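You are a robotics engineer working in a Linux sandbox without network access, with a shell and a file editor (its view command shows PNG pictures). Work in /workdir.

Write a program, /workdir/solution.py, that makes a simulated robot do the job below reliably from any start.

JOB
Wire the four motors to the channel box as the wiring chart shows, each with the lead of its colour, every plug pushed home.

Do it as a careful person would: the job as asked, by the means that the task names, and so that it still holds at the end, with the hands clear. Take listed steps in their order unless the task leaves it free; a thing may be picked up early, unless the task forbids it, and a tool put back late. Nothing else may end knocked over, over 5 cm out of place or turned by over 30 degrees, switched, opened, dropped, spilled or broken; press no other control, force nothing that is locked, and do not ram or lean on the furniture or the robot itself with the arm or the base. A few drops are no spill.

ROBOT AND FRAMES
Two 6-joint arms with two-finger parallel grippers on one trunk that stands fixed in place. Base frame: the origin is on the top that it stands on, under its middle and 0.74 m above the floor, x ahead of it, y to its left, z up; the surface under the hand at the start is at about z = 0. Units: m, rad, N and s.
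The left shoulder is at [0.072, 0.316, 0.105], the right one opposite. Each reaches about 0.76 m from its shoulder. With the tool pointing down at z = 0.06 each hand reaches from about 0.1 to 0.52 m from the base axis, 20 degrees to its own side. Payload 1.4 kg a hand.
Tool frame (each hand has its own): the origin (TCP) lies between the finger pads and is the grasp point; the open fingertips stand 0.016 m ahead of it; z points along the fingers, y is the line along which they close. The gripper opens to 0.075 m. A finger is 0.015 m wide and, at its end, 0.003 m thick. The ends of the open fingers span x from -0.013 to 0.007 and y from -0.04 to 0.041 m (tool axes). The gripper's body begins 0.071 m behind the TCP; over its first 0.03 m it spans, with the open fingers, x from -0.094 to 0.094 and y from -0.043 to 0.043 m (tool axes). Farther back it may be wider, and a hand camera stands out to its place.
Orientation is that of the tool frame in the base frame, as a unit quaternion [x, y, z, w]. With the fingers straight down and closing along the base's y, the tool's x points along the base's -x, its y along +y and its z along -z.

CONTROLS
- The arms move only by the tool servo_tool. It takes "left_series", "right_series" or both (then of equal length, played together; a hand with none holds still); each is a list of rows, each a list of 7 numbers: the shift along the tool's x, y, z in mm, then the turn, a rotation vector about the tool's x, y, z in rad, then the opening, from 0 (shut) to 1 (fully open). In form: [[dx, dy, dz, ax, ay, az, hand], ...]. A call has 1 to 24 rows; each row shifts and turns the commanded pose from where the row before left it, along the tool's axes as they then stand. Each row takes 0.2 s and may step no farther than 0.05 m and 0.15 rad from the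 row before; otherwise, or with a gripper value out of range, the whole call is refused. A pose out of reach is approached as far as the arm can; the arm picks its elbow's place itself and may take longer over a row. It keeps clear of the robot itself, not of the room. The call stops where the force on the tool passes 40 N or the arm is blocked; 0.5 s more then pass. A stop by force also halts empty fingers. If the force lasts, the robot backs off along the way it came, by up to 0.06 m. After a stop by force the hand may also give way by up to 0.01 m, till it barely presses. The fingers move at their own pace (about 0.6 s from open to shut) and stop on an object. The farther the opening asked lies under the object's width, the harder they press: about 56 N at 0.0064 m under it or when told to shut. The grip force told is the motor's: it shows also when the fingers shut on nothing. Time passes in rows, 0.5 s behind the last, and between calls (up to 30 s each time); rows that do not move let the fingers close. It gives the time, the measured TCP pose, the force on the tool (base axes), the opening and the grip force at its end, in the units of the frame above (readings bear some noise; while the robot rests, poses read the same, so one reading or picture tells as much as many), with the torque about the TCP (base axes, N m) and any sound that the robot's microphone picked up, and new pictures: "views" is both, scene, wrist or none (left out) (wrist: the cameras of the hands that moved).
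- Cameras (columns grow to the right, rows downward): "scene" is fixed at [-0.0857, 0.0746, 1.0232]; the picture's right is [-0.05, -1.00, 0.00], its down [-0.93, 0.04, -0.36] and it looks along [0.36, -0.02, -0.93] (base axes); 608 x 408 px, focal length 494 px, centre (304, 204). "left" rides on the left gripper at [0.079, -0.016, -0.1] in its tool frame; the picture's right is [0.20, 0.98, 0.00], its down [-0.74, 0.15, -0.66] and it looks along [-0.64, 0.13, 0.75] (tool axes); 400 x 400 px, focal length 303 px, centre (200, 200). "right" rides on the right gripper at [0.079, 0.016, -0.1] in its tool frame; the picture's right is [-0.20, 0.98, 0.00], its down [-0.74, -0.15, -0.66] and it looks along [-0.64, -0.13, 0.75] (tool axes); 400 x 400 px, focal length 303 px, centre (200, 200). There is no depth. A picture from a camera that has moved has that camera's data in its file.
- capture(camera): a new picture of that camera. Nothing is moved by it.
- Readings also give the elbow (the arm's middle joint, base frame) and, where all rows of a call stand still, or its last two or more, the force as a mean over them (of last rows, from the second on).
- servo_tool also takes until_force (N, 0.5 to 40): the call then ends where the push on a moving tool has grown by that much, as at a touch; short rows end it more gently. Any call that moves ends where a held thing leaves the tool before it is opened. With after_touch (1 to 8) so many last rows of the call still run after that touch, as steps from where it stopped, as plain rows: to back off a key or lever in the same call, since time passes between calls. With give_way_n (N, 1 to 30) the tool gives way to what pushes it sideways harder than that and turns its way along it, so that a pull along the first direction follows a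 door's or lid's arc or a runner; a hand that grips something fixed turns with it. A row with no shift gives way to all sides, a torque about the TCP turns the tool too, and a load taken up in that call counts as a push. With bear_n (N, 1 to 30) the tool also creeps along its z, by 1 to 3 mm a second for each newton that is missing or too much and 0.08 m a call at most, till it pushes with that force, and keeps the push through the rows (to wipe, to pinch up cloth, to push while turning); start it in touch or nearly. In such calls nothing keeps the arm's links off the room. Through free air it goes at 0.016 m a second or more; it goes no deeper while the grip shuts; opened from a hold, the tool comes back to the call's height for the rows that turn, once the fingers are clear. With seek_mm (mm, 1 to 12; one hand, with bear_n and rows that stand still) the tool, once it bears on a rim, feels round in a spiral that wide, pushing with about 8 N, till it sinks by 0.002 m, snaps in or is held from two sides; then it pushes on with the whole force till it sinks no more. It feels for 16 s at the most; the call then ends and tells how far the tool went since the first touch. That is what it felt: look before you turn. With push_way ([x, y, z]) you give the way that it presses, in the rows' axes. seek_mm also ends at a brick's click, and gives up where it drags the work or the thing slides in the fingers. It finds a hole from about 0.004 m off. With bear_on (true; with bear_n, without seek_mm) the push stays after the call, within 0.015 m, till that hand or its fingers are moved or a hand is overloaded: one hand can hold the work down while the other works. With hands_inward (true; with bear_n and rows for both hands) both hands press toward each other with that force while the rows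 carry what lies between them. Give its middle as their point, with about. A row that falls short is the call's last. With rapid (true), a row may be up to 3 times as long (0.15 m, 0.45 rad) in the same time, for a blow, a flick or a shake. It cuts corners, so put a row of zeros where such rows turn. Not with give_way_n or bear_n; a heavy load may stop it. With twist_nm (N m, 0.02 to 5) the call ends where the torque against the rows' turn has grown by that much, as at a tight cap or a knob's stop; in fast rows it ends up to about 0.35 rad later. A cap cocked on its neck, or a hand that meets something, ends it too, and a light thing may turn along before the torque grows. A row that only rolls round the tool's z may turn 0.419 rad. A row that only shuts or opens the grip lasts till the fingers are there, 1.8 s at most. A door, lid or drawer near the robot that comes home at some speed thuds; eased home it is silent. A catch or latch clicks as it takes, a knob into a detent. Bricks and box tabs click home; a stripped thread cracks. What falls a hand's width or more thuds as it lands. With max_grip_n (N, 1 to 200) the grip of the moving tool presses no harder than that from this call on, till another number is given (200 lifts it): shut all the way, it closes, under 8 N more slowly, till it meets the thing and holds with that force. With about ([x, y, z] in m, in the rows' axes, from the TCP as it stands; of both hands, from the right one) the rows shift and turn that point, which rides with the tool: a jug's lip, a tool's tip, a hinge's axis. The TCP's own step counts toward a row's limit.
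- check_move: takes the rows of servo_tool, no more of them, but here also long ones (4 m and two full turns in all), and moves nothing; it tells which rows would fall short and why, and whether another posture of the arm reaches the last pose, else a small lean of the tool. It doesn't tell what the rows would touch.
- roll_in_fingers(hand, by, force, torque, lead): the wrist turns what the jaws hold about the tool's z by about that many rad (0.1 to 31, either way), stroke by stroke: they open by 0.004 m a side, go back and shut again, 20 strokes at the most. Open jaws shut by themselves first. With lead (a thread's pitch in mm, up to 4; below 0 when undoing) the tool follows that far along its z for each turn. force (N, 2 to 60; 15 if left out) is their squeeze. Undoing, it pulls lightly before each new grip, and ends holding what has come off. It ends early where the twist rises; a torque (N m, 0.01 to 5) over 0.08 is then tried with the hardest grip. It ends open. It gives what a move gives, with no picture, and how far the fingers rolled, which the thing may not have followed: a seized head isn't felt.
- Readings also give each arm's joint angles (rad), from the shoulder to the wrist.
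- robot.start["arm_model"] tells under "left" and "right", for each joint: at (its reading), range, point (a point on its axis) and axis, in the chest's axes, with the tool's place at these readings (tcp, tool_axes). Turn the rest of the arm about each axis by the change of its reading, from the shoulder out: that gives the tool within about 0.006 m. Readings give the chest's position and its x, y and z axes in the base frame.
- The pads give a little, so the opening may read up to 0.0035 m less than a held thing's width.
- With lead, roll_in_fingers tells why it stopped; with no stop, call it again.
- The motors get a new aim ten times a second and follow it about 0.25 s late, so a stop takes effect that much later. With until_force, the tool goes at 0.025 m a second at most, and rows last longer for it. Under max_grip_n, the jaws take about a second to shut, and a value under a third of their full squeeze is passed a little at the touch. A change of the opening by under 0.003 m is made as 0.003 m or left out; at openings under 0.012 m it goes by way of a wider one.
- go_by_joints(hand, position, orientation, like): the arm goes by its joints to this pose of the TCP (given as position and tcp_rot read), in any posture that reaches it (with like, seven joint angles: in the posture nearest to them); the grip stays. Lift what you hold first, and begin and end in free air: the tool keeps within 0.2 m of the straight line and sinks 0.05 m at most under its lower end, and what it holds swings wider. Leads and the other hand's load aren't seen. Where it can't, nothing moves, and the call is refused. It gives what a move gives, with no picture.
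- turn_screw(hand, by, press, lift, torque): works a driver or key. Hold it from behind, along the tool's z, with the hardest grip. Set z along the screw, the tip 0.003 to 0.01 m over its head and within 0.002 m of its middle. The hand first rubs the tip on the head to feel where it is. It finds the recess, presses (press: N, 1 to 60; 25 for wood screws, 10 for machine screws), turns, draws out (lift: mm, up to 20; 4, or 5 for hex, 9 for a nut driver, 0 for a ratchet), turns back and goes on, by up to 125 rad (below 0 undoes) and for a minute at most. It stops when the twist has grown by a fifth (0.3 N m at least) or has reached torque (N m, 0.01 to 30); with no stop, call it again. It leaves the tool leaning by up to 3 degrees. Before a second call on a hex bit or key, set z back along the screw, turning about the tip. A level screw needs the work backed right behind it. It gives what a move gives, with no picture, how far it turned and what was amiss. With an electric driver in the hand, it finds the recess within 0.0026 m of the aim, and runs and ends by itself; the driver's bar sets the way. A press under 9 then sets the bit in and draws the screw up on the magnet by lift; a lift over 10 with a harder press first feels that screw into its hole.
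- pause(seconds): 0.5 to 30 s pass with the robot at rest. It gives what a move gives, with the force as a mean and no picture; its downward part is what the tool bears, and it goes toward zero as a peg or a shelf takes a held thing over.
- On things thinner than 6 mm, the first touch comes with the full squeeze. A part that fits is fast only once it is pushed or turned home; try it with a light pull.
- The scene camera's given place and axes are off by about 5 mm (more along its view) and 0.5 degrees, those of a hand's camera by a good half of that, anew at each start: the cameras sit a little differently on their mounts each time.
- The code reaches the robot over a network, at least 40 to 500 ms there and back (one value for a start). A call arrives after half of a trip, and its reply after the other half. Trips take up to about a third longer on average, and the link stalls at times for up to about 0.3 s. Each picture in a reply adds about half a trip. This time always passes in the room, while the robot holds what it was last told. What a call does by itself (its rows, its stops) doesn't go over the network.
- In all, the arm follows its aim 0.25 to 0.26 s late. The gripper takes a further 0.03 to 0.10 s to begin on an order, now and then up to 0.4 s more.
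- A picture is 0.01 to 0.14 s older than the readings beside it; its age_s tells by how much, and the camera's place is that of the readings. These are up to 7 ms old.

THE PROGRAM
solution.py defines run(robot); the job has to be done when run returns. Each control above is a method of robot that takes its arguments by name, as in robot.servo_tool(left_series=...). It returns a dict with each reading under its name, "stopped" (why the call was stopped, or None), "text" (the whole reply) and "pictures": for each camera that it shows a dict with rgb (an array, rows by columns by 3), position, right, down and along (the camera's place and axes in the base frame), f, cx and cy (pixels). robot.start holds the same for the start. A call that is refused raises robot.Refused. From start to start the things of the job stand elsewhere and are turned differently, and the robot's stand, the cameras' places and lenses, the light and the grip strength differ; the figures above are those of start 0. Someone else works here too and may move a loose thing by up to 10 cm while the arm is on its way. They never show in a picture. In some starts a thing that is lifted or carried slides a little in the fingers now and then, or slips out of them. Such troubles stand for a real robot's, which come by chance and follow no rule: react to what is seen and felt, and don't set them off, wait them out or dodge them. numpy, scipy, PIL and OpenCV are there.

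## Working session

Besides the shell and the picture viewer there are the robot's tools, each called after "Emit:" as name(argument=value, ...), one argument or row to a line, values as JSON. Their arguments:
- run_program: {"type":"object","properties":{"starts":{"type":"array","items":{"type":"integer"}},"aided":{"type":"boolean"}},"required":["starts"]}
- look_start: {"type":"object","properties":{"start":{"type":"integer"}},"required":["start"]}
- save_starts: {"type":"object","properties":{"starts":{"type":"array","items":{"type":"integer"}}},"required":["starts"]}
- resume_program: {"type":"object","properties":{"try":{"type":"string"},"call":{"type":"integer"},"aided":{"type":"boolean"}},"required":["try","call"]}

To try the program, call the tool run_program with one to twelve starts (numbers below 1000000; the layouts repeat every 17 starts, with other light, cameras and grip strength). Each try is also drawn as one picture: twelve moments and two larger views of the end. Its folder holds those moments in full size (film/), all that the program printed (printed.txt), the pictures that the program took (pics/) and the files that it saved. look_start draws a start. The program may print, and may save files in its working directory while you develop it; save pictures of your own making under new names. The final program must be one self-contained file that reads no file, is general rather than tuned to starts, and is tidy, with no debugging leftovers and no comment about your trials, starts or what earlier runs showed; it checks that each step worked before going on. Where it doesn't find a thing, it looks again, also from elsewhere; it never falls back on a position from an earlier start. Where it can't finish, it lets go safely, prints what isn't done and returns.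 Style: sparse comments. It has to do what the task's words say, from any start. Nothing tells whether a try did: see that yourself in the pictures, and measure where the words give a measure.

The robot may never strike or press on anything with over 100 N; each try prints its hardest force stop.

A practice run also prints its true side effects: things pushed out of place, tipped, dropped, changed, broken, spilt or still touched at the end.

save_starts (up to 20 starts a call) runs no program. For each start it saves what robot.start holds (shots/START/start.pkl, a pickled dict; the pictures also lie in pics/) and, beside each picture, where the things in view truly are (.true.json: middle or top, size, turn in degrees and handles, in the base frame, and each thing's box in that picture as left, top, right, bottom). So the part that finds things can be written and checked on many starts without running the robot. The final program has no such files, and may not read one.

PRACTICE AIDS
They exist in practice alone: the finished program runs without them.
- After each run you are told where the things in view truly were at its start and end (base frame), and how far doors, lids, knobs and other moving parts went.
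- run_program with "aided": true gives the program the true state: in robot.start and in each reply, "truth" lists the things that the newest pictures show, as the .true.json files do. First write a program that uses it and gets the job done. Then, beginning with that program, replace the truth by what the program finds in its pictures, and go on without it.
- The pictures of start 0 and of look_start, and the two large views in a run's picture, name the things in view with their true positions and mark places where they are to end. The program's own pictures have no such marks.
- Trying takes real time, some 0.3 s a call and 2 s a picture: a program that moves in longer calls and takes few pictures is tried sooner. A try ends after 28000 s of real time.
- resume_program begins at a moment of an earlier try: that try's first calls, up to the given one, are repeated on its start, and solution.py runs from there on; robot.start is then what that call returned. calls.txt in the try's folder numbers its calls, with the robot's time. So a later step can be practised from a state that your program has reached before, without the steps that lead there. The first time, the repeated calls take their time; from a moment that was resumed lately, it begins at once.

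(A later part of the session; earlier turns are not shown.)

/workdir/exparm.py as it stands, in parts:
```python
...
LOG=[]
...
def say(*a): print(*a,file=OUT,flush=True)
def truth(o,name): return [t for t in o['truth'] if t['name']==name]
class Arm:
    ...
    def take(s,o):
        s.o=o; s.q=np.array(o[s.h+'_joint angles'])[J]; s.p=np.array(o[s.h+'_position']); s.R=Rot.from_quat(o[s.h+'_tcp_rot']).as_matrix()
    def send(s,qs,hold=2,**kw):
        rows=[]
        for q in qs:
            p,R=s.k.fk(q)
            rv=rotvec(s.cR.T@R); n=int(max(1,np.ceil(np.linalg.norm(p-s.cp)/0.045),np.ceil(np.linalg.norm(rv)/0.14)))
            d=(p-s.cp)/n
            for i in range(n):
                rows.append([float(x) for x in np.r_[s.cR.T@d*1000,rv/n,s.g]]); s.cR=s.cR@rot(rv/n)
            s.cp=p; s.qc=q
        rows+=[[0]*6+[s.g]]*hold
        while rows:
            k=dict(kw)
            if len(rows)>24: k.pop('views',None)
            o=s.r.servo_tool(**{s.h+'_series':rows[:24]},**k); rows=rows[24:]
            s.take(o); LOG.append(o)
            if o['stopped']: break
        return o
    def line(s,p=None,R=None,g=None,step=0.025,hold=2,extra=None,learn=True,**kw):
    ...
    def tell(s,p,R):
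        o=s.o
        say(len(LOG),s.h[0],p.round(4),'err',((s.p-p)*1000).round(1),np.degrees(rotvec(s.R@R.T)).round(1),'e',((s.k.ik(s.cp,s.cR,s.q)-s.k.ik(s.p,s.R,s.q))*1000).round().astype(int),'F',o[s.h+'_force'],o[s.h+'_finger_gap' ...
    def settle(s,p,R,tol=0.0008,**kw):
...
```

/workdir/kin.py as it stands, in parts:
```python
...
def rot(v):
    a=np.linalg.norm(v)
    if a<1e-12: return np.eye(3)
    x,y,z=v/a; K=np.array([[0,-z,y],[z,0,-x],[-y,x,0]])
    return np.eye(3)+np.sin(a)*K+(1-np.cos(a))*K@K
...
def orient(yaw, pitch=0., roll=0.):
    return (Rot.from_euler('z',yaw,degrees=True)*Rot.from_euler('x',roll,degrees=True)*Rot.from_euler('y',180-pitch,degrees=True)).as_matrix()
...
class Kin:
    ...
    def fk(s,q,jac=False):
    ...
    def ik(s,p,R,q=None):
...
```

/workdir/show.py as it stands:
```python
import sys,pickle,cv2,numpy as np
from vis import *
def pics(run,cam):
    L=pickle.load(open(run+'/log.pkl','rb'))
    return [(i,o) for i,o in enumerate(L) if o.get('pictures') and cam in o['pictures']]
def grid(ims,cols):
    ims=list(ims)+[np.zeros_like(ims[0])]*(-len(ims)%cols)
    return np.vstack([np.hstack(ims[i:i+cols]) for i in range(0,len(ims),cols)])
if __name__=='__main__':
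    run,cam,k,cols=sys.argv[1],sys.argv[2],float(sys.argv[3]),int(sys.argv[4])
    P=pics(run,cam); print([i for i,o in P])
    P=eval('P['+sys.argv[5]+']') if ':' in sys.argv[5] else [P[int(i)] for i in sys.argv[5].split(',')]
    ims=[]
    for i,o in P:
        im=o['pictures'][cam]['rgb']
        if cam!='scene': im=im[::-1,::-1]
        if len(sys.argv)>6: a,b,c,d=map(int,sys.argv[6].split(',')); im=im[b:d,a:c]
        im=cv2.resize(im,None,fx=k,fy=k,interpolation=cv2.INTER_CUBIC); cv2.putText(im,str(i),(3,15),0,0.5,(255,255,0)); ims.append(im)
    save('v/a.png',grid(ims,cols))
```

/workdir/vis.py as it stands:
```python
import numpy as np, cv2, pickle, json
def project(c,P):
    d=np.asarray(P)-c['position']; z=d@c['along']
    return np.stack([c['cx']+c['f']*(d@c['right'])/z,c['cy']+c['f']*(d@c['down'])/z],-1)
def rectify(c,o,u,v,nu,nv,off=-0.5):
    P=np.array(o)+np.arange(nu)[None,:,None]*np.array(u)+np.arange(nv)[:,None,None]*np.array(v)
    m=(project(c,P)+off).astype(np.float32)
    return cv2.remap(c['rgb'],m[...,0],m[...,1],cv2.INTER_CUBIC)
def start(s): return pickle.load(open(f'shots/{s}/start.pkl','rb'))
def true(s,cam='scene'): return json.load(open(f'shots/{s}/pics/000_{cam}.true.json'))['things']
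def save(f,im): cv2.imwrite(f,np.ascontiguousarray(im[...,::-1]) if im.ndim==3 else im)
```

```bash
cd /workdir && cat runs/011_start7/out.txt; cat runs/011_start7/calls.txt | tail -15; python show.py runs/011_start7 right 1.2 4 0:12
```

```text
1 r [ 0.3156 -0.2047  0.0585] err [12.2  5.8  6.8] [ 1.5 -1.9  1.5] e [ 11 -12  22  34  28  26] F [4.8, 0.3, 2.3] 0.0108 None None 52.4
2 r [ 0.3356 -0.2047  0.0395] err [-2.  -1.6 -3.5] [-0.3  0.6  0.1] e [ -5  16  13 -20  19  -7] F [-0.5, 1.8, 4.1] 0.0108 None None 54.4
3 r [ 0.3536 -0.2047  0.0395] err [-1.8  0.4 -2.2] [-0.1  0.9  0.3] e [ -7   9 -16 -30 -14 -13] F [-7.6, -1.8, -1.1] 0.0108 None None 56.8
4 r [ 0.3646 -0.2047  0.0395] err [-1.1 -0.4 -1.5] [-0.2  0.3  0.2] e [ -8  10 -20 -27 -16 -10] F [-7.9, -1.7, -0.9] 0.0108 None None 59.1
     truth [([0.378, -0.206, 0.025], 91)] [([0.445, 0.0, 0.045], -90.0)] [-0.08, 0.09, -0.13] []
[-0.09491753 -0.06336614 -0.31234804 -0.21784222  0.05006749 -0.00196902]
5 r [ 0.3656 -0.2047  0.0395] err [ 1.2 -0.3  0.6] [ 0.1 -0.4  0.1] e [ -5   2 -22 -67   2  -8] F [-7.6, -1.0, -0.9] 0.0108 None None 61.0
     truth [([0.38, -0.205, 0.027], 93)] [([0.446, 0.0, 0.045], -90.0)] [-0.06, -0.07, -0.07] []
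6 r [ 0.3656 -0.2047  0.0395] err [ 2.9 -0.7  0.9] [ 0.  -0.8 -0.1] e [ -12   10  -45 -112   11  -12] F [-10.5, -0.9, -3.1] 0.0108 None None 62.9
     truth [([0.381, -0.205, 0.027], 93)] [([0.446, 0.0, 0.045], -90.0)] [-0.06, 0.21, -0.08] []
7 r [ 0.3656 -0.2047  0.0395] err [ 5.8 -0.9  1.4] [-0.1 -0.9 -0.1] e [ -16    4  -56 -179   29  -12] F [-16.1, -1.5, -4.6] 0.0108 None None 64.8
     truth [([0.384, -0.205, 0.027], 93)] [([0.446, 0.0, 0.045], -90.0)] [-0.02, 0.16, -0.07] []
8 r [ 0.3656 -0.2047  0.0395] err [ 7.6 -1.1  1.7] [-0.1 -1.  -0.2] e [ -22    7  -77 -246   48  -15] F [-17.9, -2.1, -4.1] 0.0108 None None 66.6
     truth [([0.385, -0.205, 0.027], 93)] [([0.446, 0.0, 0.045], -90.0)] [0.03, 0.1, -0.02] []
9 r [ 0.3656 -0.2047  0.0395] err [ 9.8 -1.3  2.1] [-0.2 -1.  -0.2] e [ -27    3  -90 -315   66  -14] F [-23.4, -1.6, -4.8] 0.0108 None None 68.5
     truth [([0.386, -0.205, 0.027], 93)] [([0.446, 0.0, 0.045], -90.0)] [0.0, -0.06, -0.06] []
10 r [ 0.3656 -0.2047  0.0395] err [14.6 -1.5  3.1] [-0.1 -1.6 -0.4] e [ -30    0 -105 -372   83  -16] F [-26.5, -3.3, -5.2] 0.0108 None None 70.4
     truth [([0.39, -0.205, 0.027], 93)] [([0.446, 0.0, 0.045], -90.0)] [0.0, 0.07, -0.09] ['heard: snap']
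11 r [ 0.3656 -0.2047  0.0395] err [40.9 -3.5  4. ] [-0.1 -5.3 -1.1] e [ -19  -35 -110 -354   89   -4] F [2.8, 1.0, -3.6] 0.0108 stopped in row 5 (right hand): the arm was blocked; the commanded pose is now the measured one None 72.8
     truth [([0.42, -0.208, 0.029], 87)] [([0.462, -0.001, 0.045], -86.0)] [-0.08, 0.15, 0.04] ['stops so far: 1', 'stopped in row 5 (right hand): the arm was blocked; the commanded pose is now the measured one']
     truth [([0.345, -0.214, 0.006], 89)] [([0.462, -0.001, 0.045], -86.0)] [-0.01, -0.53, -0.12] ['heard: pop', 'stops so far: 1']
12 r [ 0.3656 -0.2047  0.0395] err [-37.8  -7.2 -19.8] [-1.3 10.2  3.3] e [ -15   36  -78 -162   36   17] F [9.1, 0.5, 5.8] 0.0108 None None 75.2
13 r [ 0.3656 -0.2047  0.0395] err [-53.9  -8.9 -19.8] [-1.5 13.   4.5] e [ -11   60  -66 -117   25   30] F [9.4, 0.3, 9.3] 0.0108 None None 77.1
     truth [] [([0.462, -0.001, 0.045], -86.0)] [0.01, -0.65, -0.14] ['stops so far: 1']
32 51.0 s servo_tool
33 51.2 s capture
34 52.4 s go_by_joints
35 54.4 s servo_tool
36 56.8 s servo_tool
37 59.1 s servo_tool
38 61.0 s servo_tool
39 62.9 s servo_tool
40 64.8 s servo_tool
41 66.6 s servo_tool
42 68.5 s servo_tool
43 70.4 s servo_tool
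44 72.8 s servo_tool
45 75.2 s servo_tool
46 77.1 s servo_tool
[0, 3, 4, 5, 6, 7, 8, 9, 10, 11, 12]
```

View /workdir/v/a.png

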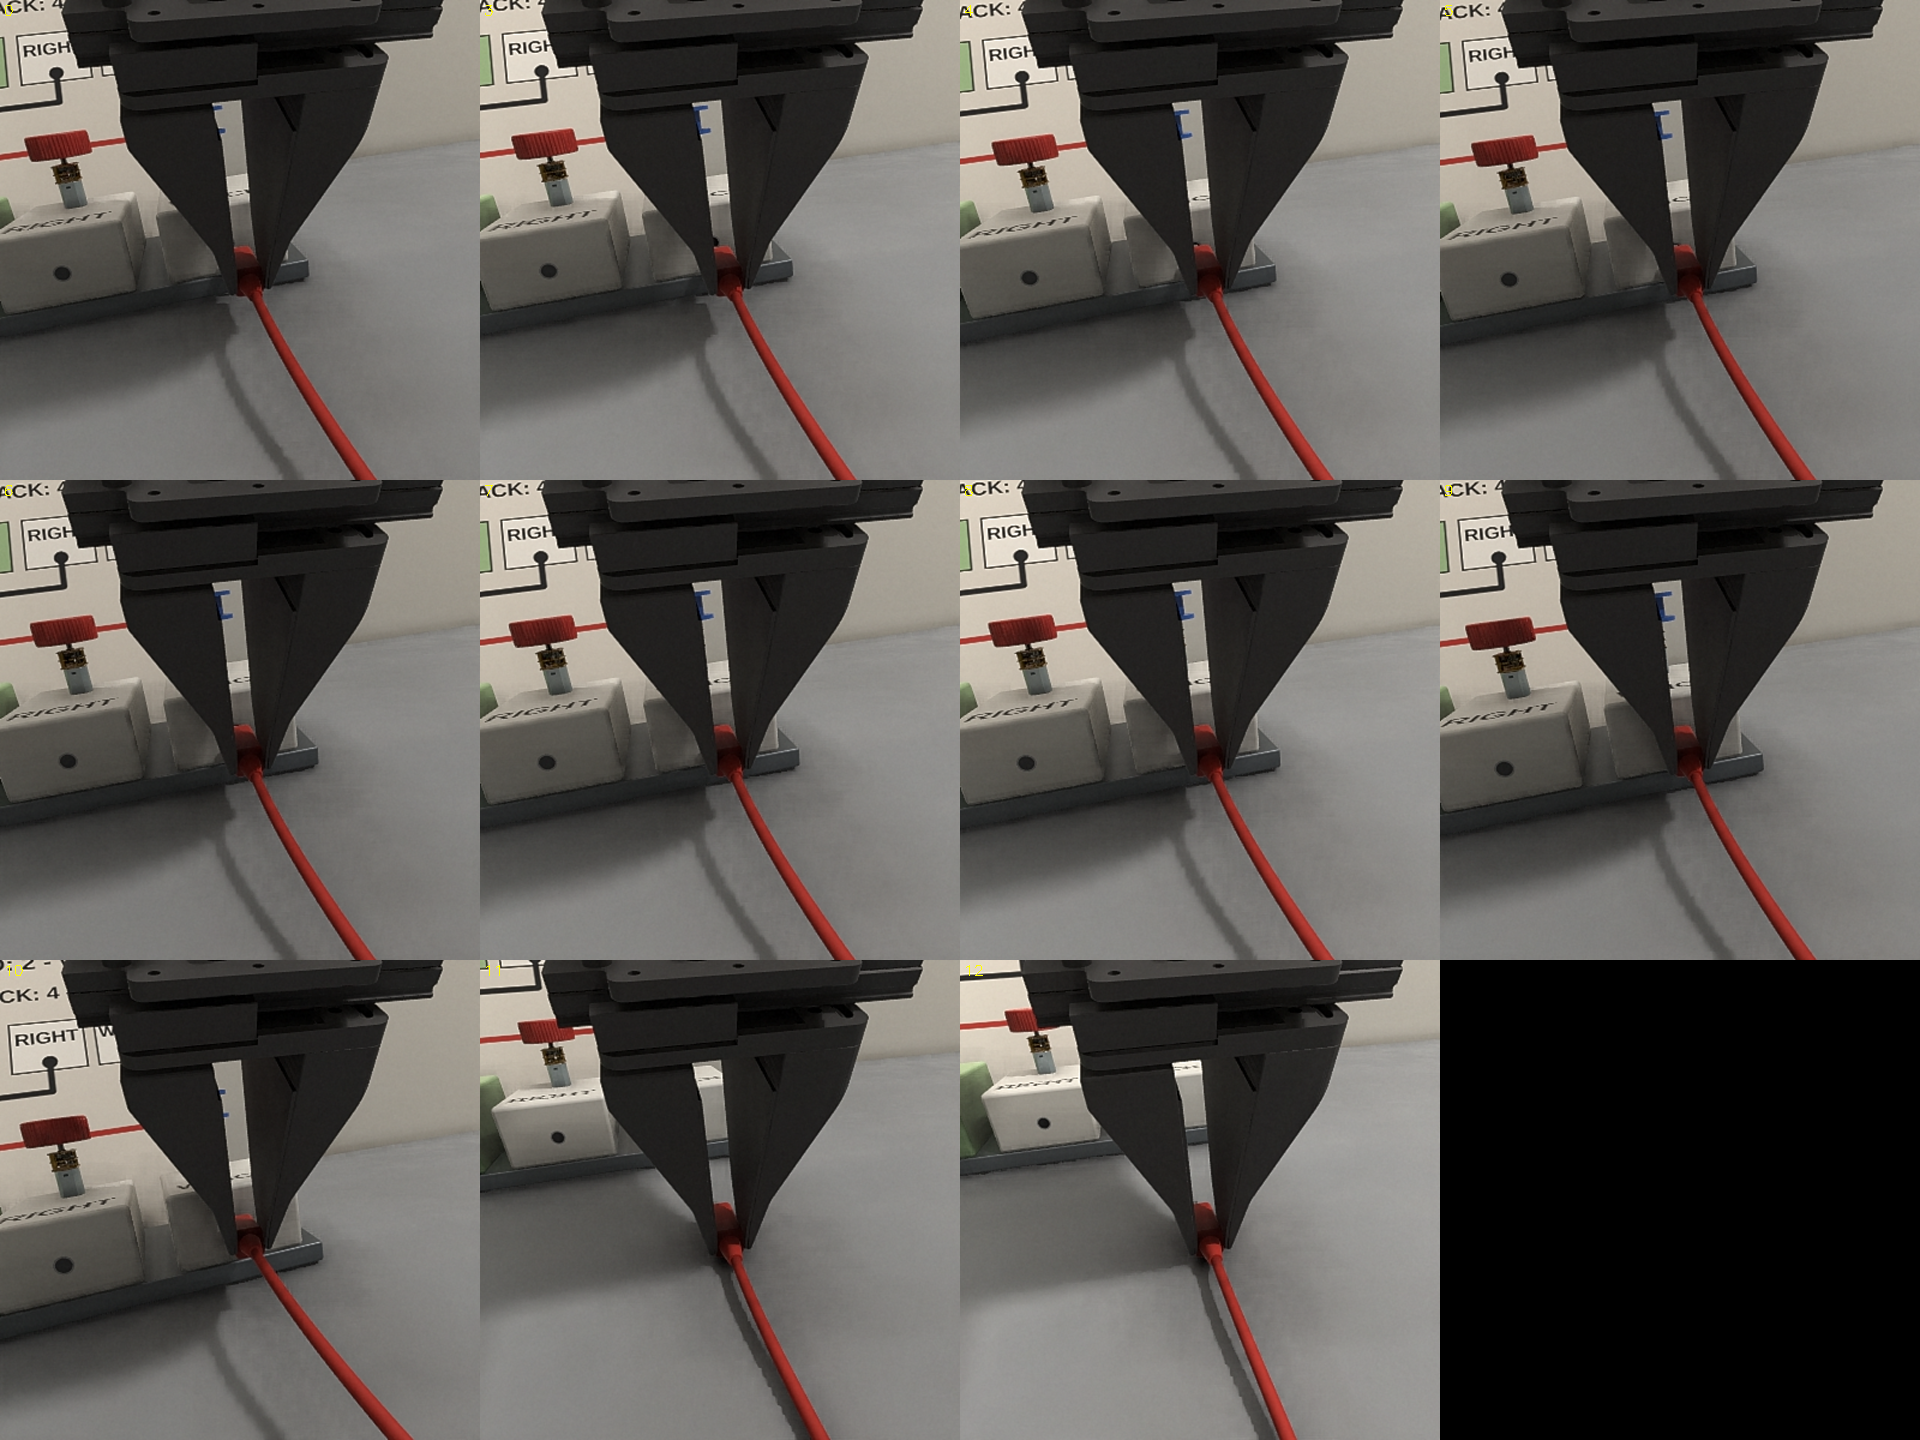

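```bash
cd /workdir && python -c "
import pickle
L=pickle.load(open('runs/011_start7/log.pkl','rb'))
o=L[9]; print([k for k in o]); print(o['text']); print(L[10]['text']); print({k:v for k,v in o['pictures']['right'].items() if k!='rgb'})
import numpy as np
print(np.array(L[0]['arm_model']['right']['range']))
"
cat > e10.py <<'EOF'
def rep(o):
    say('     truth',[(t['centre'],t['tilt']) for t in truth(o,'red plug') if t['centre'][0]>0.33],[(t['centre'],t['yaw']) for t in truth(o,'motor test rig')],o['right_wrist_torque'],[l for l in o['text'].split('\n') if not l.startswith(('left','right','chest','clock'))])
K=np.array([80,80,80,13,10,10.])
def run(robot):
  try:
    A=Arm(robot,'right'); LOG.append(robot.start); A.g=0
    R=rot(np.radians([1.2,-0.3,2.3]))@orient(0,30); p=np.array([0.3656,-0.2047,0.0385])
    c=p+[-0.05,0,0.02]
    o=robot.go_by_joints(hand='right',position=list(c),orientation=list(Rot.from_matrix(R).as_quat())); A.take(o); A.cp=c; A.cR=R; A.tell(A.cp,R)
    for down in (0,0.3,0.6):
        say('DOWN',down)
        pp=p+[0,0,0.001]
        A.line(pp+[-0.03,0,0],R,step=0.01)
        A.line(pp+[-0.012,0,0],R,step=0.005)
        rep(A.line(pp+[-0.001,0,0],R,step=0.003,views='wrist'))
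        q=A.qc; Jm=A.k.fk(A.q,True)[2]
        def cmd(f): return q+(Jm[0]*f-Jm[2]*down*max(0,f-12)*2)/K
        f0=0
        for F in (4,8,12,15,17,18,19,20,21,22,23,24,25,26,27):
            o=A.send([cmd(f) for f in np.linspace(f0,F,3)[1:]],hold=1,views='wrist'); A.tell(pp,R); rep(o); f0=F
            if o['stopped']: return
            if 'snap' in o['text']: break
        rep(A.send([cmd(f) for f in np.linspace(f0,0,6)],views='wrist')); A.tell(pp,R)
        for F in (-4,-8,-12,-14,-16,-18,-20,-22,-24):
            o=A.send([cmd(f) for f in (F+1,F)],hold=1,views='wrist'); A.tell(pp,R); rep(o)
            if 'pop' in o['text']: break
        A.line(pp+[-0.05,0,0.01],R,step=0.01)
  finally:
    pickle.dump(LOG,open('log.pkl','wb'))
EOF
cat kin.py exparm.py e10.py > solution.py
```

```text
['stopped', 'text', 'clock', 'left_position', 'left_tcp_rot', 'left_force', 'left_mean force', 'left_wrist_torque', 'left_finger_gap', 'left_grasp_force', 'left_joint angles', 'left_elbow', 'right_position', 'right_tcp_rot', 'right_force', 'right_mean force', 'right_wrist_torque', 'right_finger_gap', 'right_grasp_force', 'right_joint angles', 'right_elbow', "right joints allow a turn about the tool's z of", 'chest position', 'chest axes', 'heard', 'truth', 'pictures']
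clock: 70.4
left_position: [0.3998, 0.2922, 0.1155]
left_tcp_rot: [-0.005, 1.0, -0.01, 0.003]
left_force: [-0.4, -0.5, -0.5]
left_mean force: [-0.11, -0.21, 0.0]
left_wrist_torque: [0.02, -0.03, 0.02]
left_finger_gap: 0.075
left_grasp_force: 0.1
left_joint angles: [0.01, 0.433, 0.0, 1.333, 1.37, 1.55, 0.021]
left_elbow: [0.191, 0.299, 0.345]
right_position: [0.3802, -0.2062, 0.0426]
right_tcp_rot: [-0.014, 0.961, 0.013, 0.275]
right_force: [-26.5, -3.3, -5.2]
right_mean force: [-26.22, -1.6, -4.73]
right_wrist_torque: [0.0, 0.07, -0.09]
right_finger_gap: 0.0108
right_grasp_force: 50.7
right_joint angles: [0.319, -0.023, 0.0, 2.236, 0.387, 1.707, 0.253]
right_elbow: [0.0728, -0.296, 0.3689]
right joints allow a turn about the tool's z of: [1.745, -2.269]
chest position: [-0.0, -0.0, 0.1051]
chest axes: [[1.0, 0.0, 0.0], [0.0, 1.0, 0.0], [0.0, 0.0, 1.0]]
heard: snap
clock: 72.8
left_position: [0.3998, 0.2922, 0.1154]
left_tcp_rot: [-0.005, 1.0, -0.01, 0.003]
left_force: [0.0, 0.3, -0.8]
left_mean force: [-0.11, -0.24, -0.18]
left_wrist_torque: [0.0, -0.04, 0.02]
left_finger_gap: 0.075
left_grasp_force: 0.0
left_joint angles: [0.01, 0.433, 0.0, 1.333, 1.37, 1.55, 0.021]
left_elbow: [0.191, 0.299, 0.345]
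right_position: [0.4065, -0.2082, 0.0435]
right_tcp_rot: [-0.008, 0.952, 0.011, 0.306]
right_force: [2.8, 1.0, -3.6]
right_mean force: [-21.18, -2.58, -10.53]
right_wrist_torque: [-0.08, 0.15, 0.04]
right_finger_gap: 0.0108
right_grasp_force: 50.5
right_joint angles: [0.298, 0.024, 0.0, 2.211, 0.298, 1.717, 0.236]
right_elbow: [0.0848, -0.2921, 0.3691]
right joints allow a turn about the tool's z of: [1.92, -2.443]
chest position: [-0.0, -0.0, 0.1051]
chest axes: [[1.0, 0.0, -0.0001], [0.0, 1.0, 0.0], [0.0001, 0.0, 1.0]]
stops so far: 1
stopped in row 5 (right hand): the arm was blocked; the commanded pose is now the measured one
{'position': array([ 0.2597, -0.1957,  0.0864]), 'right': array([0.14  , 0.9825, 0.1235]), 'down': array([ 0.2868, -0.1595,  0.9446]), 'along': array([ 0.9477, -0.0968, -0.304 ]), 'f': 303.4, 'cx': 200.0, 'cy': 200.0, 'age_s': 0.017}
[[-2.58309  3.01942]
 [-1.53589  2.05949]
 [ 0.       0.     ]
 [ 0.03491  3.05433]
 [-1.53589  1.53589]
 [ 0.03491  3.10669]
 [-2.05949  2.05949]]
```

Emit:
resume_program(
  try="007_start7",
  call=33,
  aided=true,
)

```text
start 7: the program ran to its end; ended at 75 s after 14 calls; force stops 0; side effects: red lead b is still touched; picture: runs/012_start7/film.png
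truly, at the start (base frame, m): blue lead middle [0.226, 0.173, 0.01]; blue plug middle [0.197, 0.279, 0.006], turned 28.0 degrees; blue plug middle [0.236, 0.284, 0.006], turned 15.0 degrees; red lead middle [0.275, -0.139, 0.01]; red plug middle [0.259, -0.03, 0.006], turned 20.0 degrees; red plug middle [0.299, -0.03, 0.006], turned 8.0 degrees; green lead middle [0.304, 0.077, 0.01]; green plug middle [0.283, 0.184, 0.006], turned 23.0 degrees; green plug middle [0.322, 0.186, 0.006], turned 11.0 degrees; black lead middle [0.219, -0.145, 0.01]; black plug middle [0.183, -0.041, 0.006], turned 31.0 degrees; black plug middle [0.223, -0.034, 0.006], turned 18.0 degrees; teal club t-shirt middle [0.319, -0.531, 0.032], its own corners (two of the hem, then the upper outer ends) [[0.315, -0.452, 0.001], [0.323, -0.524, 0.001], [0.221, -0.58, 0.001], [0.396, -0.476, 0.001]], the middle of its top edge [0.297, -0.615, 0.005], 20% lying open; motor test rig middle [0.445, 0.0, 0.045], turned -90.0 degrees; wiring chart middle [0.6, 0.0, 0.133], turned -90.0 degrees
truly, at the end (base frame, m): blue lead middle [0.226, 0.173, 0.01]; blue plug middle [0.197, 0.279, 0.006], turned 28.0 degrees; blue plug middle [0.236, 0.284, 0.006], turned 15.0 degrees; red lead middle [0.245, -0.185, 0.014]; red plug middle [0.257, -0.053, 0.006], turned -6.0 degrees; red plug middle [0.385, -0.205, 0.027], turned 26.0 degrees; green lead middle [0.304, 0.077, 0.01]; green plug middle [0.283, 0.184, 0.006], turned 23.0 degrees; green plug middle [0.322, 0.186, 0.006], turned 11.0 degrees; black lead middle [0.217, -0.145, 0.009]; black plug middle [0.183, -0.041, 0.006], turned 33.0 degrees; black plug middle [0.223, -0.034, 0.006], turned 18.0 degrees; motor test rig middle [0.446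, 0.0, 0.045], turned -90.0 degrees; wiring chart middle [0.6, 0.0, 0.133], turned -90.0 degrees; teal club t-shirt middle [0.319, -0.531, 0.032], its own corners (two of the hem, then the upper outer ends) [[0.315, -0.452, 0.001], [0.323, -0.524, 0.001], [0.221, -0.58, 0.001], [0.396, -0.476, 0.001]], the middle of its top edge [0.297, -0.615, 0.005], 20% lying open
```

```bash
cd /workdir && cat runs/012_start7/out.txt | sed 's/r \[ 0.3656 -0.2047  0.0395\]//' | paste - - | cut -c1-250
```

```text
1 r [ 0.3156 -0.2047  0.0585] err [12.2  5.8  6.8] [ 1.5 -1.9  1.5] e [ 11 -12  22  34  28  26] F [4.8, 0.3, 2.3] 0.0108 None None 52.4	DOWN 0
2 r [ 0.3356 -0.2047  0.0395] err [-2.  -1.6 -3.5] [-0.3  0.6  0.1] e [ -5  16  13 -20  19  -7] F [-0.5, 1.8, 4.1] 0.0108 None None 54.4	3 r [ 0.3536 -0.2047  0.0395] err [-2.3  0.4 -2.2] [-0.1  0.9  0.3] e [ -8  11 -18 -30 -14 -14] F [-7.5, -1.8, -1
4 r [ 0.3646 -0.2047  0.0395] err [-0.8 -1.  -1.5] [-0.3  0.2  0.1] e [ -7  11 -21 -27 -18 -11] F [-8.0, -1.7, -1.0] 0.0108 None None 59.1	     truth [([0.378, -0.206, 0.025], 91)] [([0.445, 0.0, 0.045], -90.0)] [-0.08, 0.08, -0.13] []
5  err [ 1.9 -0.5  1.2] [-0.1 -0.4  0.1] e [ -9   8 -30 -88   4  -8] F [-7.9, -1.0, -1.3] 0.0108 None None 60.6	     truth [([0.381, -0.205, 0.027], 93)] [([0.446, 0.0, 0.045], -90.0)] [-0.11, 0.14, -0.12] []
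6  err [ 3.  -0.8  1.7] [-0.  -0.7  0. ] e [ -12    5  -45 -151   23   -9] F [-11.2, -1.0, -3.6] 0.0108 None None 62.0	     truth [([0.381, -0.205, 0.027], 93)] [([0.446, 0.0, 0.045], -90.0)] [-0.06, 0.24, -0.08] []
7  err [ 4.1 -1.2  2.2] [ 0.  -0.9 -0.1] e [ -15    2  -60 -215   42  -10] F [-12.6, 0.0, -4.3] 0.0108 None None 63.5	     truth [([0.382, -0.205, 0.027], 93)] [([0.446, 0.0, 0.045], -90.0)] [-0.1, 0.33, -0.08] []
8  err [ 5.3 -1.3  2.5] [-0.1 -1.2 -0.1] e [ -19   -2  -71 -261   54   -9] F [-15.1, -1.6, -4.5] 0.0108 None None 65.0	     truth [([0.382, -0.205, 0.027], 93)] [([0.446, 0.0, 0.045], -90.0)] [0.0, 0.42, -0.02] []
9  err [ 6.7 -1.3  2.4] [-0.1 -1.3 -0.1] e [ -20   -7  -76 -291   64   -8] F [-16.8, -0.4, -5.3] 0.0108 None None 66.5	     truth [([0.383, -0.205, 0.027], 93)] [([0.446, 0.0, 0.045], -90.0)] [0.05, 0.43, -0.01] []
10  err [ 7.8 -1.2  2.3] [-0.1 -1.6 -0.2] e [ -21   -8  -83 -299   67  -10] F [-16.6, -0.2, -4.6] 0.0108 None None 68.0	     truth [([0.384, -0.205, 0.027], 93)] [([0.446, 0.0, 0.045], -90.0)] [-0.06, 0.43, -0.03] []
11  err [ 8.3 -1.3  2.4] [-0.1 -1.6 -0.2] e [ -21  -10  -85 -316   72   -9] F [-18.5, -0.8, -5.7] 0.0108 None None 69.5	     truth [([0.385, -0.205, 0.027], 93)] [([0.446, 0.0, 0.045], -90.0)] [-0.02, 0.47, -0.02] []
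12  err [ 8.8 -1.4  2.7] [-0.  -1.7 -0.4] e [ -22  -11  -88 -332   76  -11] F [-21.5, -0.6, -6.0] 0.0108 None None 71.0	     truth [([0.385, -0.205, 0.027], 93)] [([0.446, 0.0, 0.045], -90.0)] [-0.03, 0.44, -0.03] []
13  err [ 9.2 -1.4  2.8] [-0.  -1.7 -0.4] e [ -23  -13  -91 -349   82  -10] F [-21.0, -0.9, -7.1] 0.0108 None None 72.4	     truth [([0.385, -0.205, 0.027], 93)] [([0.446, 0.0, 0.045], -90.0)] [0.0, 0.42, -0.05] []
14  err [ 5.8 -0.7  0.8] [ 0.1 -0.9 -0.1] e [ -25  -15  -97 -375   95  -11] F [-1.4, -0.1, -0.8] 0.0108 stopped in row 3 (right hand): the arm was blocked; the commanded pose is now the measured one None 74.4	     truth [([0.385, -0.205, 0.027], 93)]
```

```bash
cd /workdir && sed -i "s/            if o\['stopped'\]: break/            if o['stopped']: s.cp=s.p.copy(); s.cR=s.R.copy(); break/; s/o.get('sound')/o.get('heard')/" exparm.py && cat > e11.py <<'EOF'
def rep(o):
    say('     truth',[(t['centre'],t['tilt']) for t in truth(o,'red plug') if t['centre'][0]>0.33],[(t['centre'],t['yaw']) for t in truth(o,'motor test rig')],o['right_wrist_torque'])
K=np.array([80,80,80,13,10,10.])
def sync(A,c,R):
    o=A.r.go_by_joints(hand='right',position=list(c),orientation=list(Rot.from_matrix(R).as_quat())); A.take(o); A.cp=c; A.cR=R
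def run(robot):
  try:
    A=Arm(robot,'right'); LOG.append(robot.start); A.g=0
    R0=rot(np.radians([1.2,-0.3,2.3]))@orient(0,30); p=np.array([0.3656,-0.2047,0.0385])
    for tilt,dz in ((2.5,0.0035),(4,0.004),(2.5,0.0025)):
        say('TILT',tilt,dz); say('')
        R=rot(np.radians([0,tilt,0]))@R0
        sync(A,p+[-0.05,0,0.02],R)
        pp=p+[0,0,dz]
        A.line(pp+[-0.03,0,0],R,step=0.01)
        A.line(pp+[-0.012,0,0],R,step=0.005)
        rep(A.line(pp+[0.001,0,0],R,step=0.003,views='wrist'))
        q=A.qc; Jm=A.k.fk(A.q,True)[2]
        def cmd(f): return q+np.linalg.solve(Jm,[A.p[0]-pp[0]-0.001,0,0,0,0,0])+Jm[0]*f/K
        f0=0
        for F in (2,4,7,10,13,15,17,18,19,20,21,22):
            o=A.send([cmd(f) for f in np.linspace(f0,F,3)[1:]],hold=1,views='wrist'); A.tell(pp,R); rep(o); f0=F
            if o['stopped'] or 'snap' in o['text']: break
        if not o['stopped']: o=A.send([cmd(f) for f in np.linspace(f0,0,6)],views='wrist'); A.tell(pp,R); rep(o)
        q=A.k.ik(A.p,A.R,A.q)
        for F in (-2,-4,-6,-8,-10,-12,-14,-16,-18,-20):
            o=A.send([q+Jm[0]*f/K for f in (F+1,F)],hold=1,views='wrist'); A.tell(pp,R); rep(o)
            if 'pop' in o['text'] or A.p[0]<pp[0] or o['stopped']: break
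        A.line(pp+[-0.04,0,0.01],R,step=0.01)
  finally:
    pickle.dump(LOG,open('log.pkl','wb'))
EOF
cat kin.py exparm.py e11.py > solution.py
```

```text
(no output)
```

Emit:
resume_program(
  try="007_start7",
  call=33,
  aided=true,
)

```text
start 7: the program ran to its end; ended at 158 s after 65 calls; force stops 0; side effects: red lead b is still touched; picture: runs/013_start7/film.png
truly, at the start (base frame, m): blue lead middle [0.226, 0.173, 0.01]; blue plug middle [0.197, 0.279, 0.006], turned 28.0 degrees; blue plug middle [0.236, 0.284, 0.006], turned 15.0 degrees; red lead middle [0.275, -0.139, 0.01]; red plug middle [0.259, -0.03, 0.006], turned 20.0 degrees; red plug middle [0.299, -0.03, 0.006], turned 8.0 degrees; green lead middle [0.304, 0.077, 0.01]; green plug middle [0.283, 0.184, 0.006], turned 23.0 degrees; green plug middle [0.322, 0.186, 0.006], turned 11.0 degrees; black lead middle [0.219, -0.145, 0.01]; black plug middle [0.183, -0.041, 0.006], turned 31.0 degrees; black plug middle [0.223, -0.034, 0.006], turned 18.0 degrees; teal club t-shirt middle [0.319, -0.531, 0.032], its own corners (two of the hem, then the upper outer ends) [[0.315, -0.452, 0.001], [0.323, -0.524, 0.001], [0.221, -0.58, 0.001], [0.396, -0.476, 0.001]], the middle of its top edge [0.297, -0.615, 0.005], 20% lying open; motor test rig middle [0.445, 0.0, 0.045], turned -90.0 degrees; wiring chart middle [0.6, 0.0, 0.133], turned -90.0 degrees
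truly, at the end (base frame, m): blue lead middle [0.226, 0.173, 0.01]; blue plug middle [0.197, 0.279, 0.006], turned 28.0 degrees; blue plug middle [0.236, 0.284, 0.006], turned 15.0 degrees; red lead middle [0.218, -0.182, 0.015]; red plug middle [0.257, -0.053, 0.006], turned -26.0 degrees; red plug middle [0.343, -0.206, 0.038], turned 8.0 degrees; green lead middle [0.304, 0.077, 0.01]; green plug middle [0.283, 0.184, 0.006], turned 23.0 degrees; green plug middle [0.322, 0.186, 0.006], turned 11.0 degrees; black lead middle [0.222, -0.144, 0.009]; black plug middle [0.183, -0.041, 0.006], turned 36.0 degrees; black plug middle [0.223, -0.034, 0.006], turned 29.0 degrees; motor test rig middle [0.446, 0.0, 0.045], turned -90.0 degrees; teal club t-shirt middle [0.319, -0.531, 0.032], its own corners (two of the hem, then the upper outer ends) [[0.315, -0.452, 0.001], [0.323, -0.524, 0.001], [0.221, -0.58, 0.001], [0.396, -0.476, 0.001]], the middle of its top edge [0.297, -0.615, 0.005], 20% lying open; wiring chart middle [0.6, 0.0, 0.133], turned -90.0 degrees
```

```bash
cd /workdir && cat > fmt.py <<'EOF'
import sys,re
t=open(sys.argv[1]).read().replace('\n     truth',' T')
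t=re.sub(r' [rl] \[[^\]]*\] err','',t); t=t.replace('None','').replace(', ',' ').replace('the commanded pose is now the measured one',''); t=re.sub(' +',' ',t)
print(t)
EOF
python fmt.py runs/013_start7/out.txt
```

```text
TILT 2.5 0.0035

2 [-2. -1.3 -3. ] [-0.2 0.6 0.1] e [ -6 16 15 -22 20 -11] F [-0.4 2.1 3.9] 0.0108 54.4
3 [-0.9 0.6 -1. ] [-0. 0.5 0.2] e [ -8 13 -16 -28 -15 -14] F [-6.9 -2.3 -0.8] 0.0108 56.7
4 [-1. -1.1 -2. ] [0. 0.4 0.1] e [ -3 12 -22 -24 -11 -10] F [-7.9 -2.4 -0.9] 0.0108 59.1 T [([0.379 -0.206 0.026] 88)] [([0.445 0.0 0.045] -90.0)] [-0.09 0.1 -0.1]
5 [ 2.1 -0.7 -1.1] [ 0. -0.1 0.1] e [ -5 6 -24 -51 -3 -9] F [-7.1 -1.6 -0.7] 0.0108 60.6 T [([0.381 -0.206 0.027] 89)] [([0.446 0.0 0.045] -90.0)] [-0.06 -0.15 -0.14]
6 [ 3. -1. -0.6] [-0.1 -0.2 0.1] e [ -9 11 -37 -86 3 -11] F [-10.6 -1.0 -2.2] 0.0108 62.0 T [([0.381 -0.206 0.027] 89)] [([0.446 0.0 0.045] -90.0)] [-0.04 -0.14 -0.14]
7 [ 4.2 -0.9 0.5] [ 0.2 -0.3 -0. ] e [ -11 12 -47 -138 22 -12] F [-11.6 -1.2 -3.1] 0.0108 63.5 T [([0.382 -0.205 0.028] 90)] [([0.446 0.0 0.045] -90.0)] [-0.04 0.28 -0.11]
8 [ 5.8 -1.1 0.7] [ 0.1 -0.5 -0.1] e [ -15 10 -59 -188 33 -14] F [-15.8 -3.2 -3.2] 0.0108 65.0 T [([0.383 -0.205 0.028] 90)] [([0.446 0.0 0.045] -90.0)] [0.08 0.08 -0.03]
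9 [ 8.3 -1.1 0.7] [-0. -0.7 -0.2] e [ -19 7 -71 -235 45 -14] F [-18.5 -3.4 -3.7] 0.0108 66.4 T [([0.385 -0.205 0.028] 90)] [([0.446 0.0 0.045] -90.0)] [0.11 -0.01 -0.06]
10 [ 9.6 -1.4 1.1] [-0.3 -0.5 -0.1] e [ -23 7 -77 -277 52 -14] F [-22.1 -2.6 -3.8] 0.0108 67.8 T [([0.386 -0.205 0.028] 90)] [([0.446 0.0 0.045] -90.0)] [0.01 -0.03 -0.08]
11 [13.9 -1.5 1.1] [-0.1 -0.8 -0.2] e [ -22 -1 -81 -303 63 -13] F [-18.9 -1.2 -3.6] 0.0108 snap 69.2 T [([0.39 -0.205 0.028] 90)] [([0.446 0.0 0.045] -90.0)] [0.0 0.11 -0.08]
12 [10.8 0.1 -0.1] [0. 0.4 0.1] e [-10 21 -22 -34 -14 -16] F [-10.7 -2.7 -1.0] 0.0108 71.8 T [([0.39 -0.205 0.028] 90)] [([0.446 0.0 0.045] -90.0)] [-0.03 -0.23 -0.12]
13 [ 9.9 1.2 -0.1] [0.1 0.5 0.2] e [-1 2 7 32 -8 -1] F [2.8 1.6 1.3] 0.0108 73.3 T [([0.39 -0.205 0.028] 90)] [([0.446 0.0 0.045] -90.0)] [0.0 -0.07 -0.01]
14 [ 9.2 1.9 -0.3] [0.1 0.6 0.3] e [ -1 4 16 64 -18 -1] F [4.6 1.5 1.0] 0.0108 74.8 T [([0.39 -0.205 0.028] 90)] [([0.446 0.0 0.045] -90.0)] [-0.09 0.02 0.01]
15 [ 8.3 1.3 -0.8] [0.1 0.9 0.3] e [ 3 4 24 93 -26 0] F [4.9 1.9 0.4] 0.0108 76.3 T [([0.39 -0.205 0.028] 90)] [([0.446 0.0 0.045] -90.0)] [-0.15 0.01 0.0]
16 [ 6.9 1.7 -1. ] [0.1 1.1 0.5] e [ 4 8 29 126 -33 0] F [8.5 3.0 1.4] 0.0108 77.8 T [([0.39 -0.205 0.028] 90)] [([0.446 0.0 0.045] -90.0)] [-0.06 -0.05 -0.01]
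17 [ 6.4 1.9 -1.2] [0.1 1.2 0.5] e [ 6 10 36 158 -43 0] F [9.8 1.4 0.5] 0.0108 79.2 T [([0.39 -0.205 0.028] 90)] [([0.446 0.0 0.045] -90.0)] [-0.09 -0.04 0.01]
18 [ 6.2 2.2 -1.6] [0.1 1.3 0.6] e [ 7 9 45 192 -52 1] F [11.2 2.2 3.0] 0.0108 80.7 T [([0.39 -0.205 0.028] 90)] [([0.446 0.0 0.045] -90.0)] [-0.07 -0.2 -0.04]
19 [ 5.7 2.4 -1.9] [0.2 1.4 0.6] e [ 10 11 52 225 -60 1] F [10.8 1.5 3.4] 0.0108 82.2 T [([0.39 -0.205 0.028] 90)] [([0.446 0.0 0.045] -90.0)] [-0.04 -0.42 -0.05]
20 [ 3.5 2.6 -1.6] [0.2 1.7 0.6] e [ 10 17 57 253 -69 -1] F [12.2 1.6 5.0] 0.0108 83.6 T [([0.388 -0.205 0.028] 90)] [([0.446 0.0 0.045] -90.0)] [-0.03 -0.54 -0.04]
21 [-49.4 -6.2 -18.9] [-1.1 13.4 1.8] e [ 9 22 24 124 -33 2] F [1.8 -1.3 4.6] 0.0108 pop 85.1 T [([0.331 -0.214 0.008] 82)] [([0.446 0.0 0.045] -90.0)] [-0.08 -0.47 -0.04]
22 [-1.5 0.7 0.4] [-0. 0.3 -0.3] e [ 3 -20 19 -33 16 6] F [7.1 1.1 1.5] 0.0108 87.5
TILT 4 0.004

23 [-0.1 -0.7 -0.2] [ 0.1 -0.1 0.1] e [ -1 16 -24 -26 -12 -7] F [-7.5 -1.5 -1.0] 0.0108 90.3
24 [ 0.5 1. -0.1] [ 0.1 -0.1 0.1] e [ -5 13 -22 -25 -12 -9] F [-6.8 -0.5 -0.7] 0.0108 92.7
25 [0.2 0.9 0.3] [ 0. -0.2 -0. ] e [ -7 15 -23 10 -15 -12] F [-8.2 -1.1 -3.6] 0.0108 95.1 T [([0.381 -0.205 0.029] 94)] [([0.446 0.0 0.045] -90.0)] [-0.04 -0.16 -0.11]
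26 [1.6 0.6 0.6] [-0.1 -0.2 -0. ] e [ -9 13 -29 -26 -7 -12] F [-8.9 -1.2 -2.9] 0.0108 96.5 T [([0.381 -0.205 0.029] 94)] [([0.446 0.0 0.045] -90.0)] [-0.06 -0.11 -0.09]
27 [2.2 0.2 0.7] [-0.2 -0.3 -0.1] e [-12 13 -37 -59 1 -12] F [-9.8 -1.2 -3.6] 0.0108 98.0 T [([0.381 -0.205 0.029] 93)] [([0.446 0.0 0.045] -90.0)] [-0.01 -0.11 -0.11]
28 [3.2 0. 0.1] [-0.3 -0.3 -0.1] e [ -15 8 -49 -108 14 -12] F [-13.9 -0.7 -4.5] 0.0108 99.5 T [([0.381 -0.204 0.028] 93)] [([0.446 0.0 0.045] -90.0)] [0.0 -0.09 -0.14]
29 [ 5.6 -0.4 -0.3] [-0.4 -0.3 -0.3] e [ -17 0 -56 -159 27 -14] F [-14.7 -3.3 -5.6] 0.0108 101.0 T [([0.383 -0.205 0.027] 92)] [([0.446 0.0 0.045] -90.0)] [0.15 0.18 0.0]
30 [ 7.7 -0.9 -0.1] [-0.5 -0.5 -0.4] e [ -21 2 -73 -207 39 -15] F [-18.3 -2.0 -4.6] 0.0108 102.5 T [([0.384 -0.205 0.027] 92)] [([0.446 0.0 0.045] -90.0)] [-0.03 0.21 -0.06]
31 [ 9.1 -1.1 0. ] [-0.4 -0.5 -0.3] e [ -23 4 -83 -241 51 -15] F [-19.7 -1.2 -5.0] 0.0108 103.9 T [([0.385 -0.205 0.027] 92)] [([0.446 0.0 0.045] -90.0)] [-0.05 0.05 -0.08]
32 [ 9.9 -1.2 0.3] [-0.3 -0.5 -0.3] e [ -25 6 -93 -276 64 -15] F [-21.5 -2.0 -4.0] 0.0108 105.4 T [([0.386 -0.205 0.027] 92)] [([0.446 0.0 0.045] -90.0)] [-0.02 0.04 -0.11]
33 [10.6 -1.4 0.5] [-0.2 -0.4 -0.1] e [ -24 5 -95 -295 73 -10] F [-23.5 -2.2 -4.3] 0.0108 106.8 T [([0.386 -0.205 0.027] 92)] [([0.446 0.0 0.045] -90.0)] [-0.03 0.01 -0.06]
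34 [14.3 -1.3 0.5] [-0.1 -0.7 -0.2] e [ -22 -3 -93 -307 80 -9] F [-23.9 -1.4 -5.9] 0.0108 snap 108.4 T [([0.39 -0.205 0.027] 92)] [([0.446 0.0 0.045] -90.0)] [0.06 0.09 -0.04]
35 [10.8 0.2 -0.8] [0.1 0.5 0.1] e [ -6 19 -27 -1 -9 -11] F [-8.9 -1.5 -2.8] 0.0108 110.8 T [([0.39 -0.205 0.028] 92)] [([0.446 0.0 0.045] -90.0)] [-0.06 -0.14 -0.09]
36 [10. 0.9 -1.2] [0.2 0.6 0.3] e [ 1 2 6 34 -8 0] F [1.3 0.5 -0.1] 0.0108 112.3 T [([0.39 -0.205 0.028] 92)] [([0.446 0.0 0.045] -90.0)] [-0.05 0.01 -0.01]
37 [ 9.6 0.9 -1.4] [0.2 0.9 0.3] e [ 3 2 16 64 -17 0] F [2.2 0.1 1.1] 0.0108 113.7 T [([0.39 -0.205 0.028] 92)] [([0.446 0.0 0.045] -90.0)] [-0.1 -0.09 -0.04]
38 [ 8.2 1.9 -1.7] [0.1 1. 0.4] e [ 1 5 21 97 -28 -1] F [4.7 -0.2 1.4] 0.0108 115.2 T [([0.39 -0.205 0.028] 92)] [([0.446 0.0 0.045] -90.0)] [-0.1 -0.06 0.01]
39 [ 7.3 2.1 -1.8] [0.1 1.2 0.5] e [ 3 6 30 127 -37 0] F [5.4 0.5 1.3] 0.0108 116.7 T [([0.39 -0.205 0.028] 92)] [([0.446 0.0 0.045] -90.0)] [-0.05 0.0 0.01]
40 [ 6.9 2.3 -2. ] [0.2 1.3 0.5] e [ 6 7 37 160 -44 0] F [9.7 -0.2 2.5] 0.0108 118.1 T [([0.39 -0.205 0.028] 92)] [([0.446 0.0 0.045] -90.0)] [0.01 -0.01 0.05]
41 [ 6.3 2.4 -2.3] [0.2 1.5 0.5] e [ 8 9 44 193 -54 -1] F [9.4 0.1 2.5] 0.0108 119.5 T [([0.39 -0.205 0.028] 92)] [([0.446 0.0 0.045] -90.0)] [-0.04 -0.22 -0.04]
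42 [ 5.8 2.6 -2.5] [0.2 1.6 0.6] e [ 9 10 52 226 -64 1] F [10.2 -0.3 5.4] 0.0108 121.0 T [([0.39 -0.205 0.027] 92)] [([0.446 0.0 0.045] -90.0)] [0.0 -0.33 -0.02]
43 [ 4.9 2.8 -2.5] [0.2 1.7 0.6] e [ 10 13 59 257 -74 0] F [10.6 0.4 5.2] 0.0108 122.5 T [([0.389 -0.205 0.027] 91)] [([0.446 0.0 0.045] -90.0)] [-0.1 -0.54 -0.06]
44 [-51.1 -4.6 -19.4] [-1.3 13.8 2.2] e [ 1 18 22 124 -39 2] F [2.0 -1.0 2.4] 0.0108 pop 124.0 T [] [([0.446 0.0 0.045] -90.0)] [-0.12 -0.4 -0.03]
45 [-0.1 -0.4 -0.5] [-0.1 -0.1 0.1] e [ 5 -20 15 -25 16 12] F [6.9 0.6 2.3] 0.0108 126.4
TILT 2.5 0.0025

46 [-1.7 -0.4 -1.8] [-0.1 0.4 0.1] e [ -6 13 12 -27 3 -11] F [-1.0 0.4 4.9] 0.0108 129.4
47 [2.1 0.6 0.7] [ 0.2 -0.5 -0.1] e [ -5 13 -22 -18 -15 -12] F [-8.1 -2.2 -2.6] 0.0108 131.6
48 [-2.2 -0.6 -0.5] [-0.3 -0.1 0.1] e [-10 21 -32 23 -21 -11] F [-8.1 -0.9 -2.0] 0.0108 133.8 T [([0.379 -0.206 0.027] 99)] [([0.446 0.0 0.045] -90.0)] [-0.02 -0.16 -0.14]
49 [ 0.7 -1. 0.8] [-0.3 -0.3 -0.1] e [ -7 10 -27 -11 -10 -10] F [-5.3 -0.6 -1.9] 0.0108 135.2 T [([0.381 -0.207 0.028] 99)] [([0.446 0.0 0.045] -90.0)] [-0.07 0.07 -0.11]
50 [ 1.2 -1.5 1. ] [-0.3 -0.3 -0.1] e [ -9 15 -39 -46 0 -10] F [-11.4 -2.0 -3.1] 0.0108 136.7 T [([0.381 -0.207 0.029] 99)] [([0.446 0.0 0.045] -90.0)] [-0.02 -0.08 -0.13]
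51 [ 2. -1.9 1.3] [-0.4 -0.3 -0.1] e [-12 12 -49 -99 13 -10] F [-14.4 -1.8 -2.8] 0.0108 138.1 T [([0.381 -0.207 0.029] 98)] [([0.446 0.0 0.045] -90.0)] [-0.03 -0.13 -0.15]
52 [ 2.7 -2.4 1.5] [-0.4 -0.2 -0.1] e [ -14 10 -59 -153 30 -9] F [-17.7 -1.4 -3.1] 0.0108 139.6 T [([0.381 -0.207 0.029] 98)] [([0.446 0.0 0.045] -90.0)] [-0.02 -0.17 -0.14]
53 [ 3.2 -2.4 1.9] [-0.4 -0.3 -0. ] e [ -18 10 -72 -203 44 -8] F [-16.8 -1.3 -3.5] 0.0108 141.1 T [([0.381 -0.207 0.029] 98)] [([0.446 0.0 0.045] -90.0)] [-0.03 -0.08 -0.04]
54 [ 3.9 -2.5 2.3] [-0.5 -0.3 -0.2] e [ -21 8 -78 -240 52 -10] F [-20.4 -1.6 -2.5] 0.0108 142.5 T [([0.381 -0.207 0.029] 98)] [([0.446 0.0 0.045] -90.0)] [0.0 -0.13 -0.07]
55 [ 4.4 -2.6 2.7] [-0.6 -0.1 -0.2] e [ -24 5 -81 -281 61 -11] F [-22.5 -2.2 -2.8] 0.0108 144.0 T [([0.381 -0.207 0.029] 98)] [([0.446 0.0 0.045] -90.0)] [0.02 -0.09 -0.07]
56 [ 4.4 -2.9 2.8] [-0.6 0. -0.1] e [ -24 4 -84 -301 67 -9] F [-24.4 -2.0 -4.1] 0.0108 145.5 T [([0.381 -0.207 0.029] 98)] [([0.446 0.0 0.045] -90.0)] [0.0 -0.1 -0.06]
57 [ 4.6 -2.9 3. ] [-0.6 0. -0.2] e [ -25 3 -86 -319 72 -11] F [-22.9 -1.7 -3.3] 0.0108 146.9 T [([0.381 -0.207 0.029] 98)] [([0.446 0.0 0.045] -90.0)] [-0.07 0.0 -0.03]
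58 [ 4.8 -3. 3.1] [-0.6 0. -0.2] e [ -26 3 -90 -337 77 -11] F [-23.7 -0.3 -4.2] 0.0108 148.4 T [([0.381 -0.207 0.029] 97)] [([0.446 0.0 0.045] -90.0)] [0.02 -0.04 -0.09]
59 [ 5. -3. 3.3] [-0.6 -0.1 -0.2] e [ -27 4 -96 -351 81 -11] F [-23.8 -1.1 -3.2] 0.0108 149.8 T [([0.381 -0.207 0.029] 97)] [([0.446 0.0 0.045] -90.0)] [0.06 0.04 -0.01]
60 [ 5.4 -3.1 3.5] [-0.6 -0.1 -0.2] e [ -28 3 -99 -369 86 -10] F [-26.2 -0.9 -4.2] 0.0108 151.3 T [([0.381 -0.207 0.029] 97)] [([0.446 0.0 0.045] -90.0)] [-0.02 -0.07 -0.01]
61 [ 1.6 -1.6 1.8] [-0.4 0.9 0.1] e [ -5 18 -14 -10 -14 -9] F [-5.4 -0.3 0.6] 0.0108 153.7 T [([0.381 -0.207 0.029] 97)] [([0.446 0.0 0.045] -90.0)] [-0.06 -0.11 -0.11]
62 [-2.4 -1.3 0.7] [-0.6 1.7 0.4] e [-2 4 5 22 -9 1] F [1.2 -0.3 0.8] 0.0108 155.3 T [([0.378 -0.208 0.028] 97)] [([0.446 0.0 0.045] -90.0)] [-0.01 -0.12 0.02]
63 [1.7 0.9 0.3] [-0.1 0.1 0.1] e [ 4 -30 24 19 16 11] F [8.7 0.9 0.5] 0.0108 157.6
```

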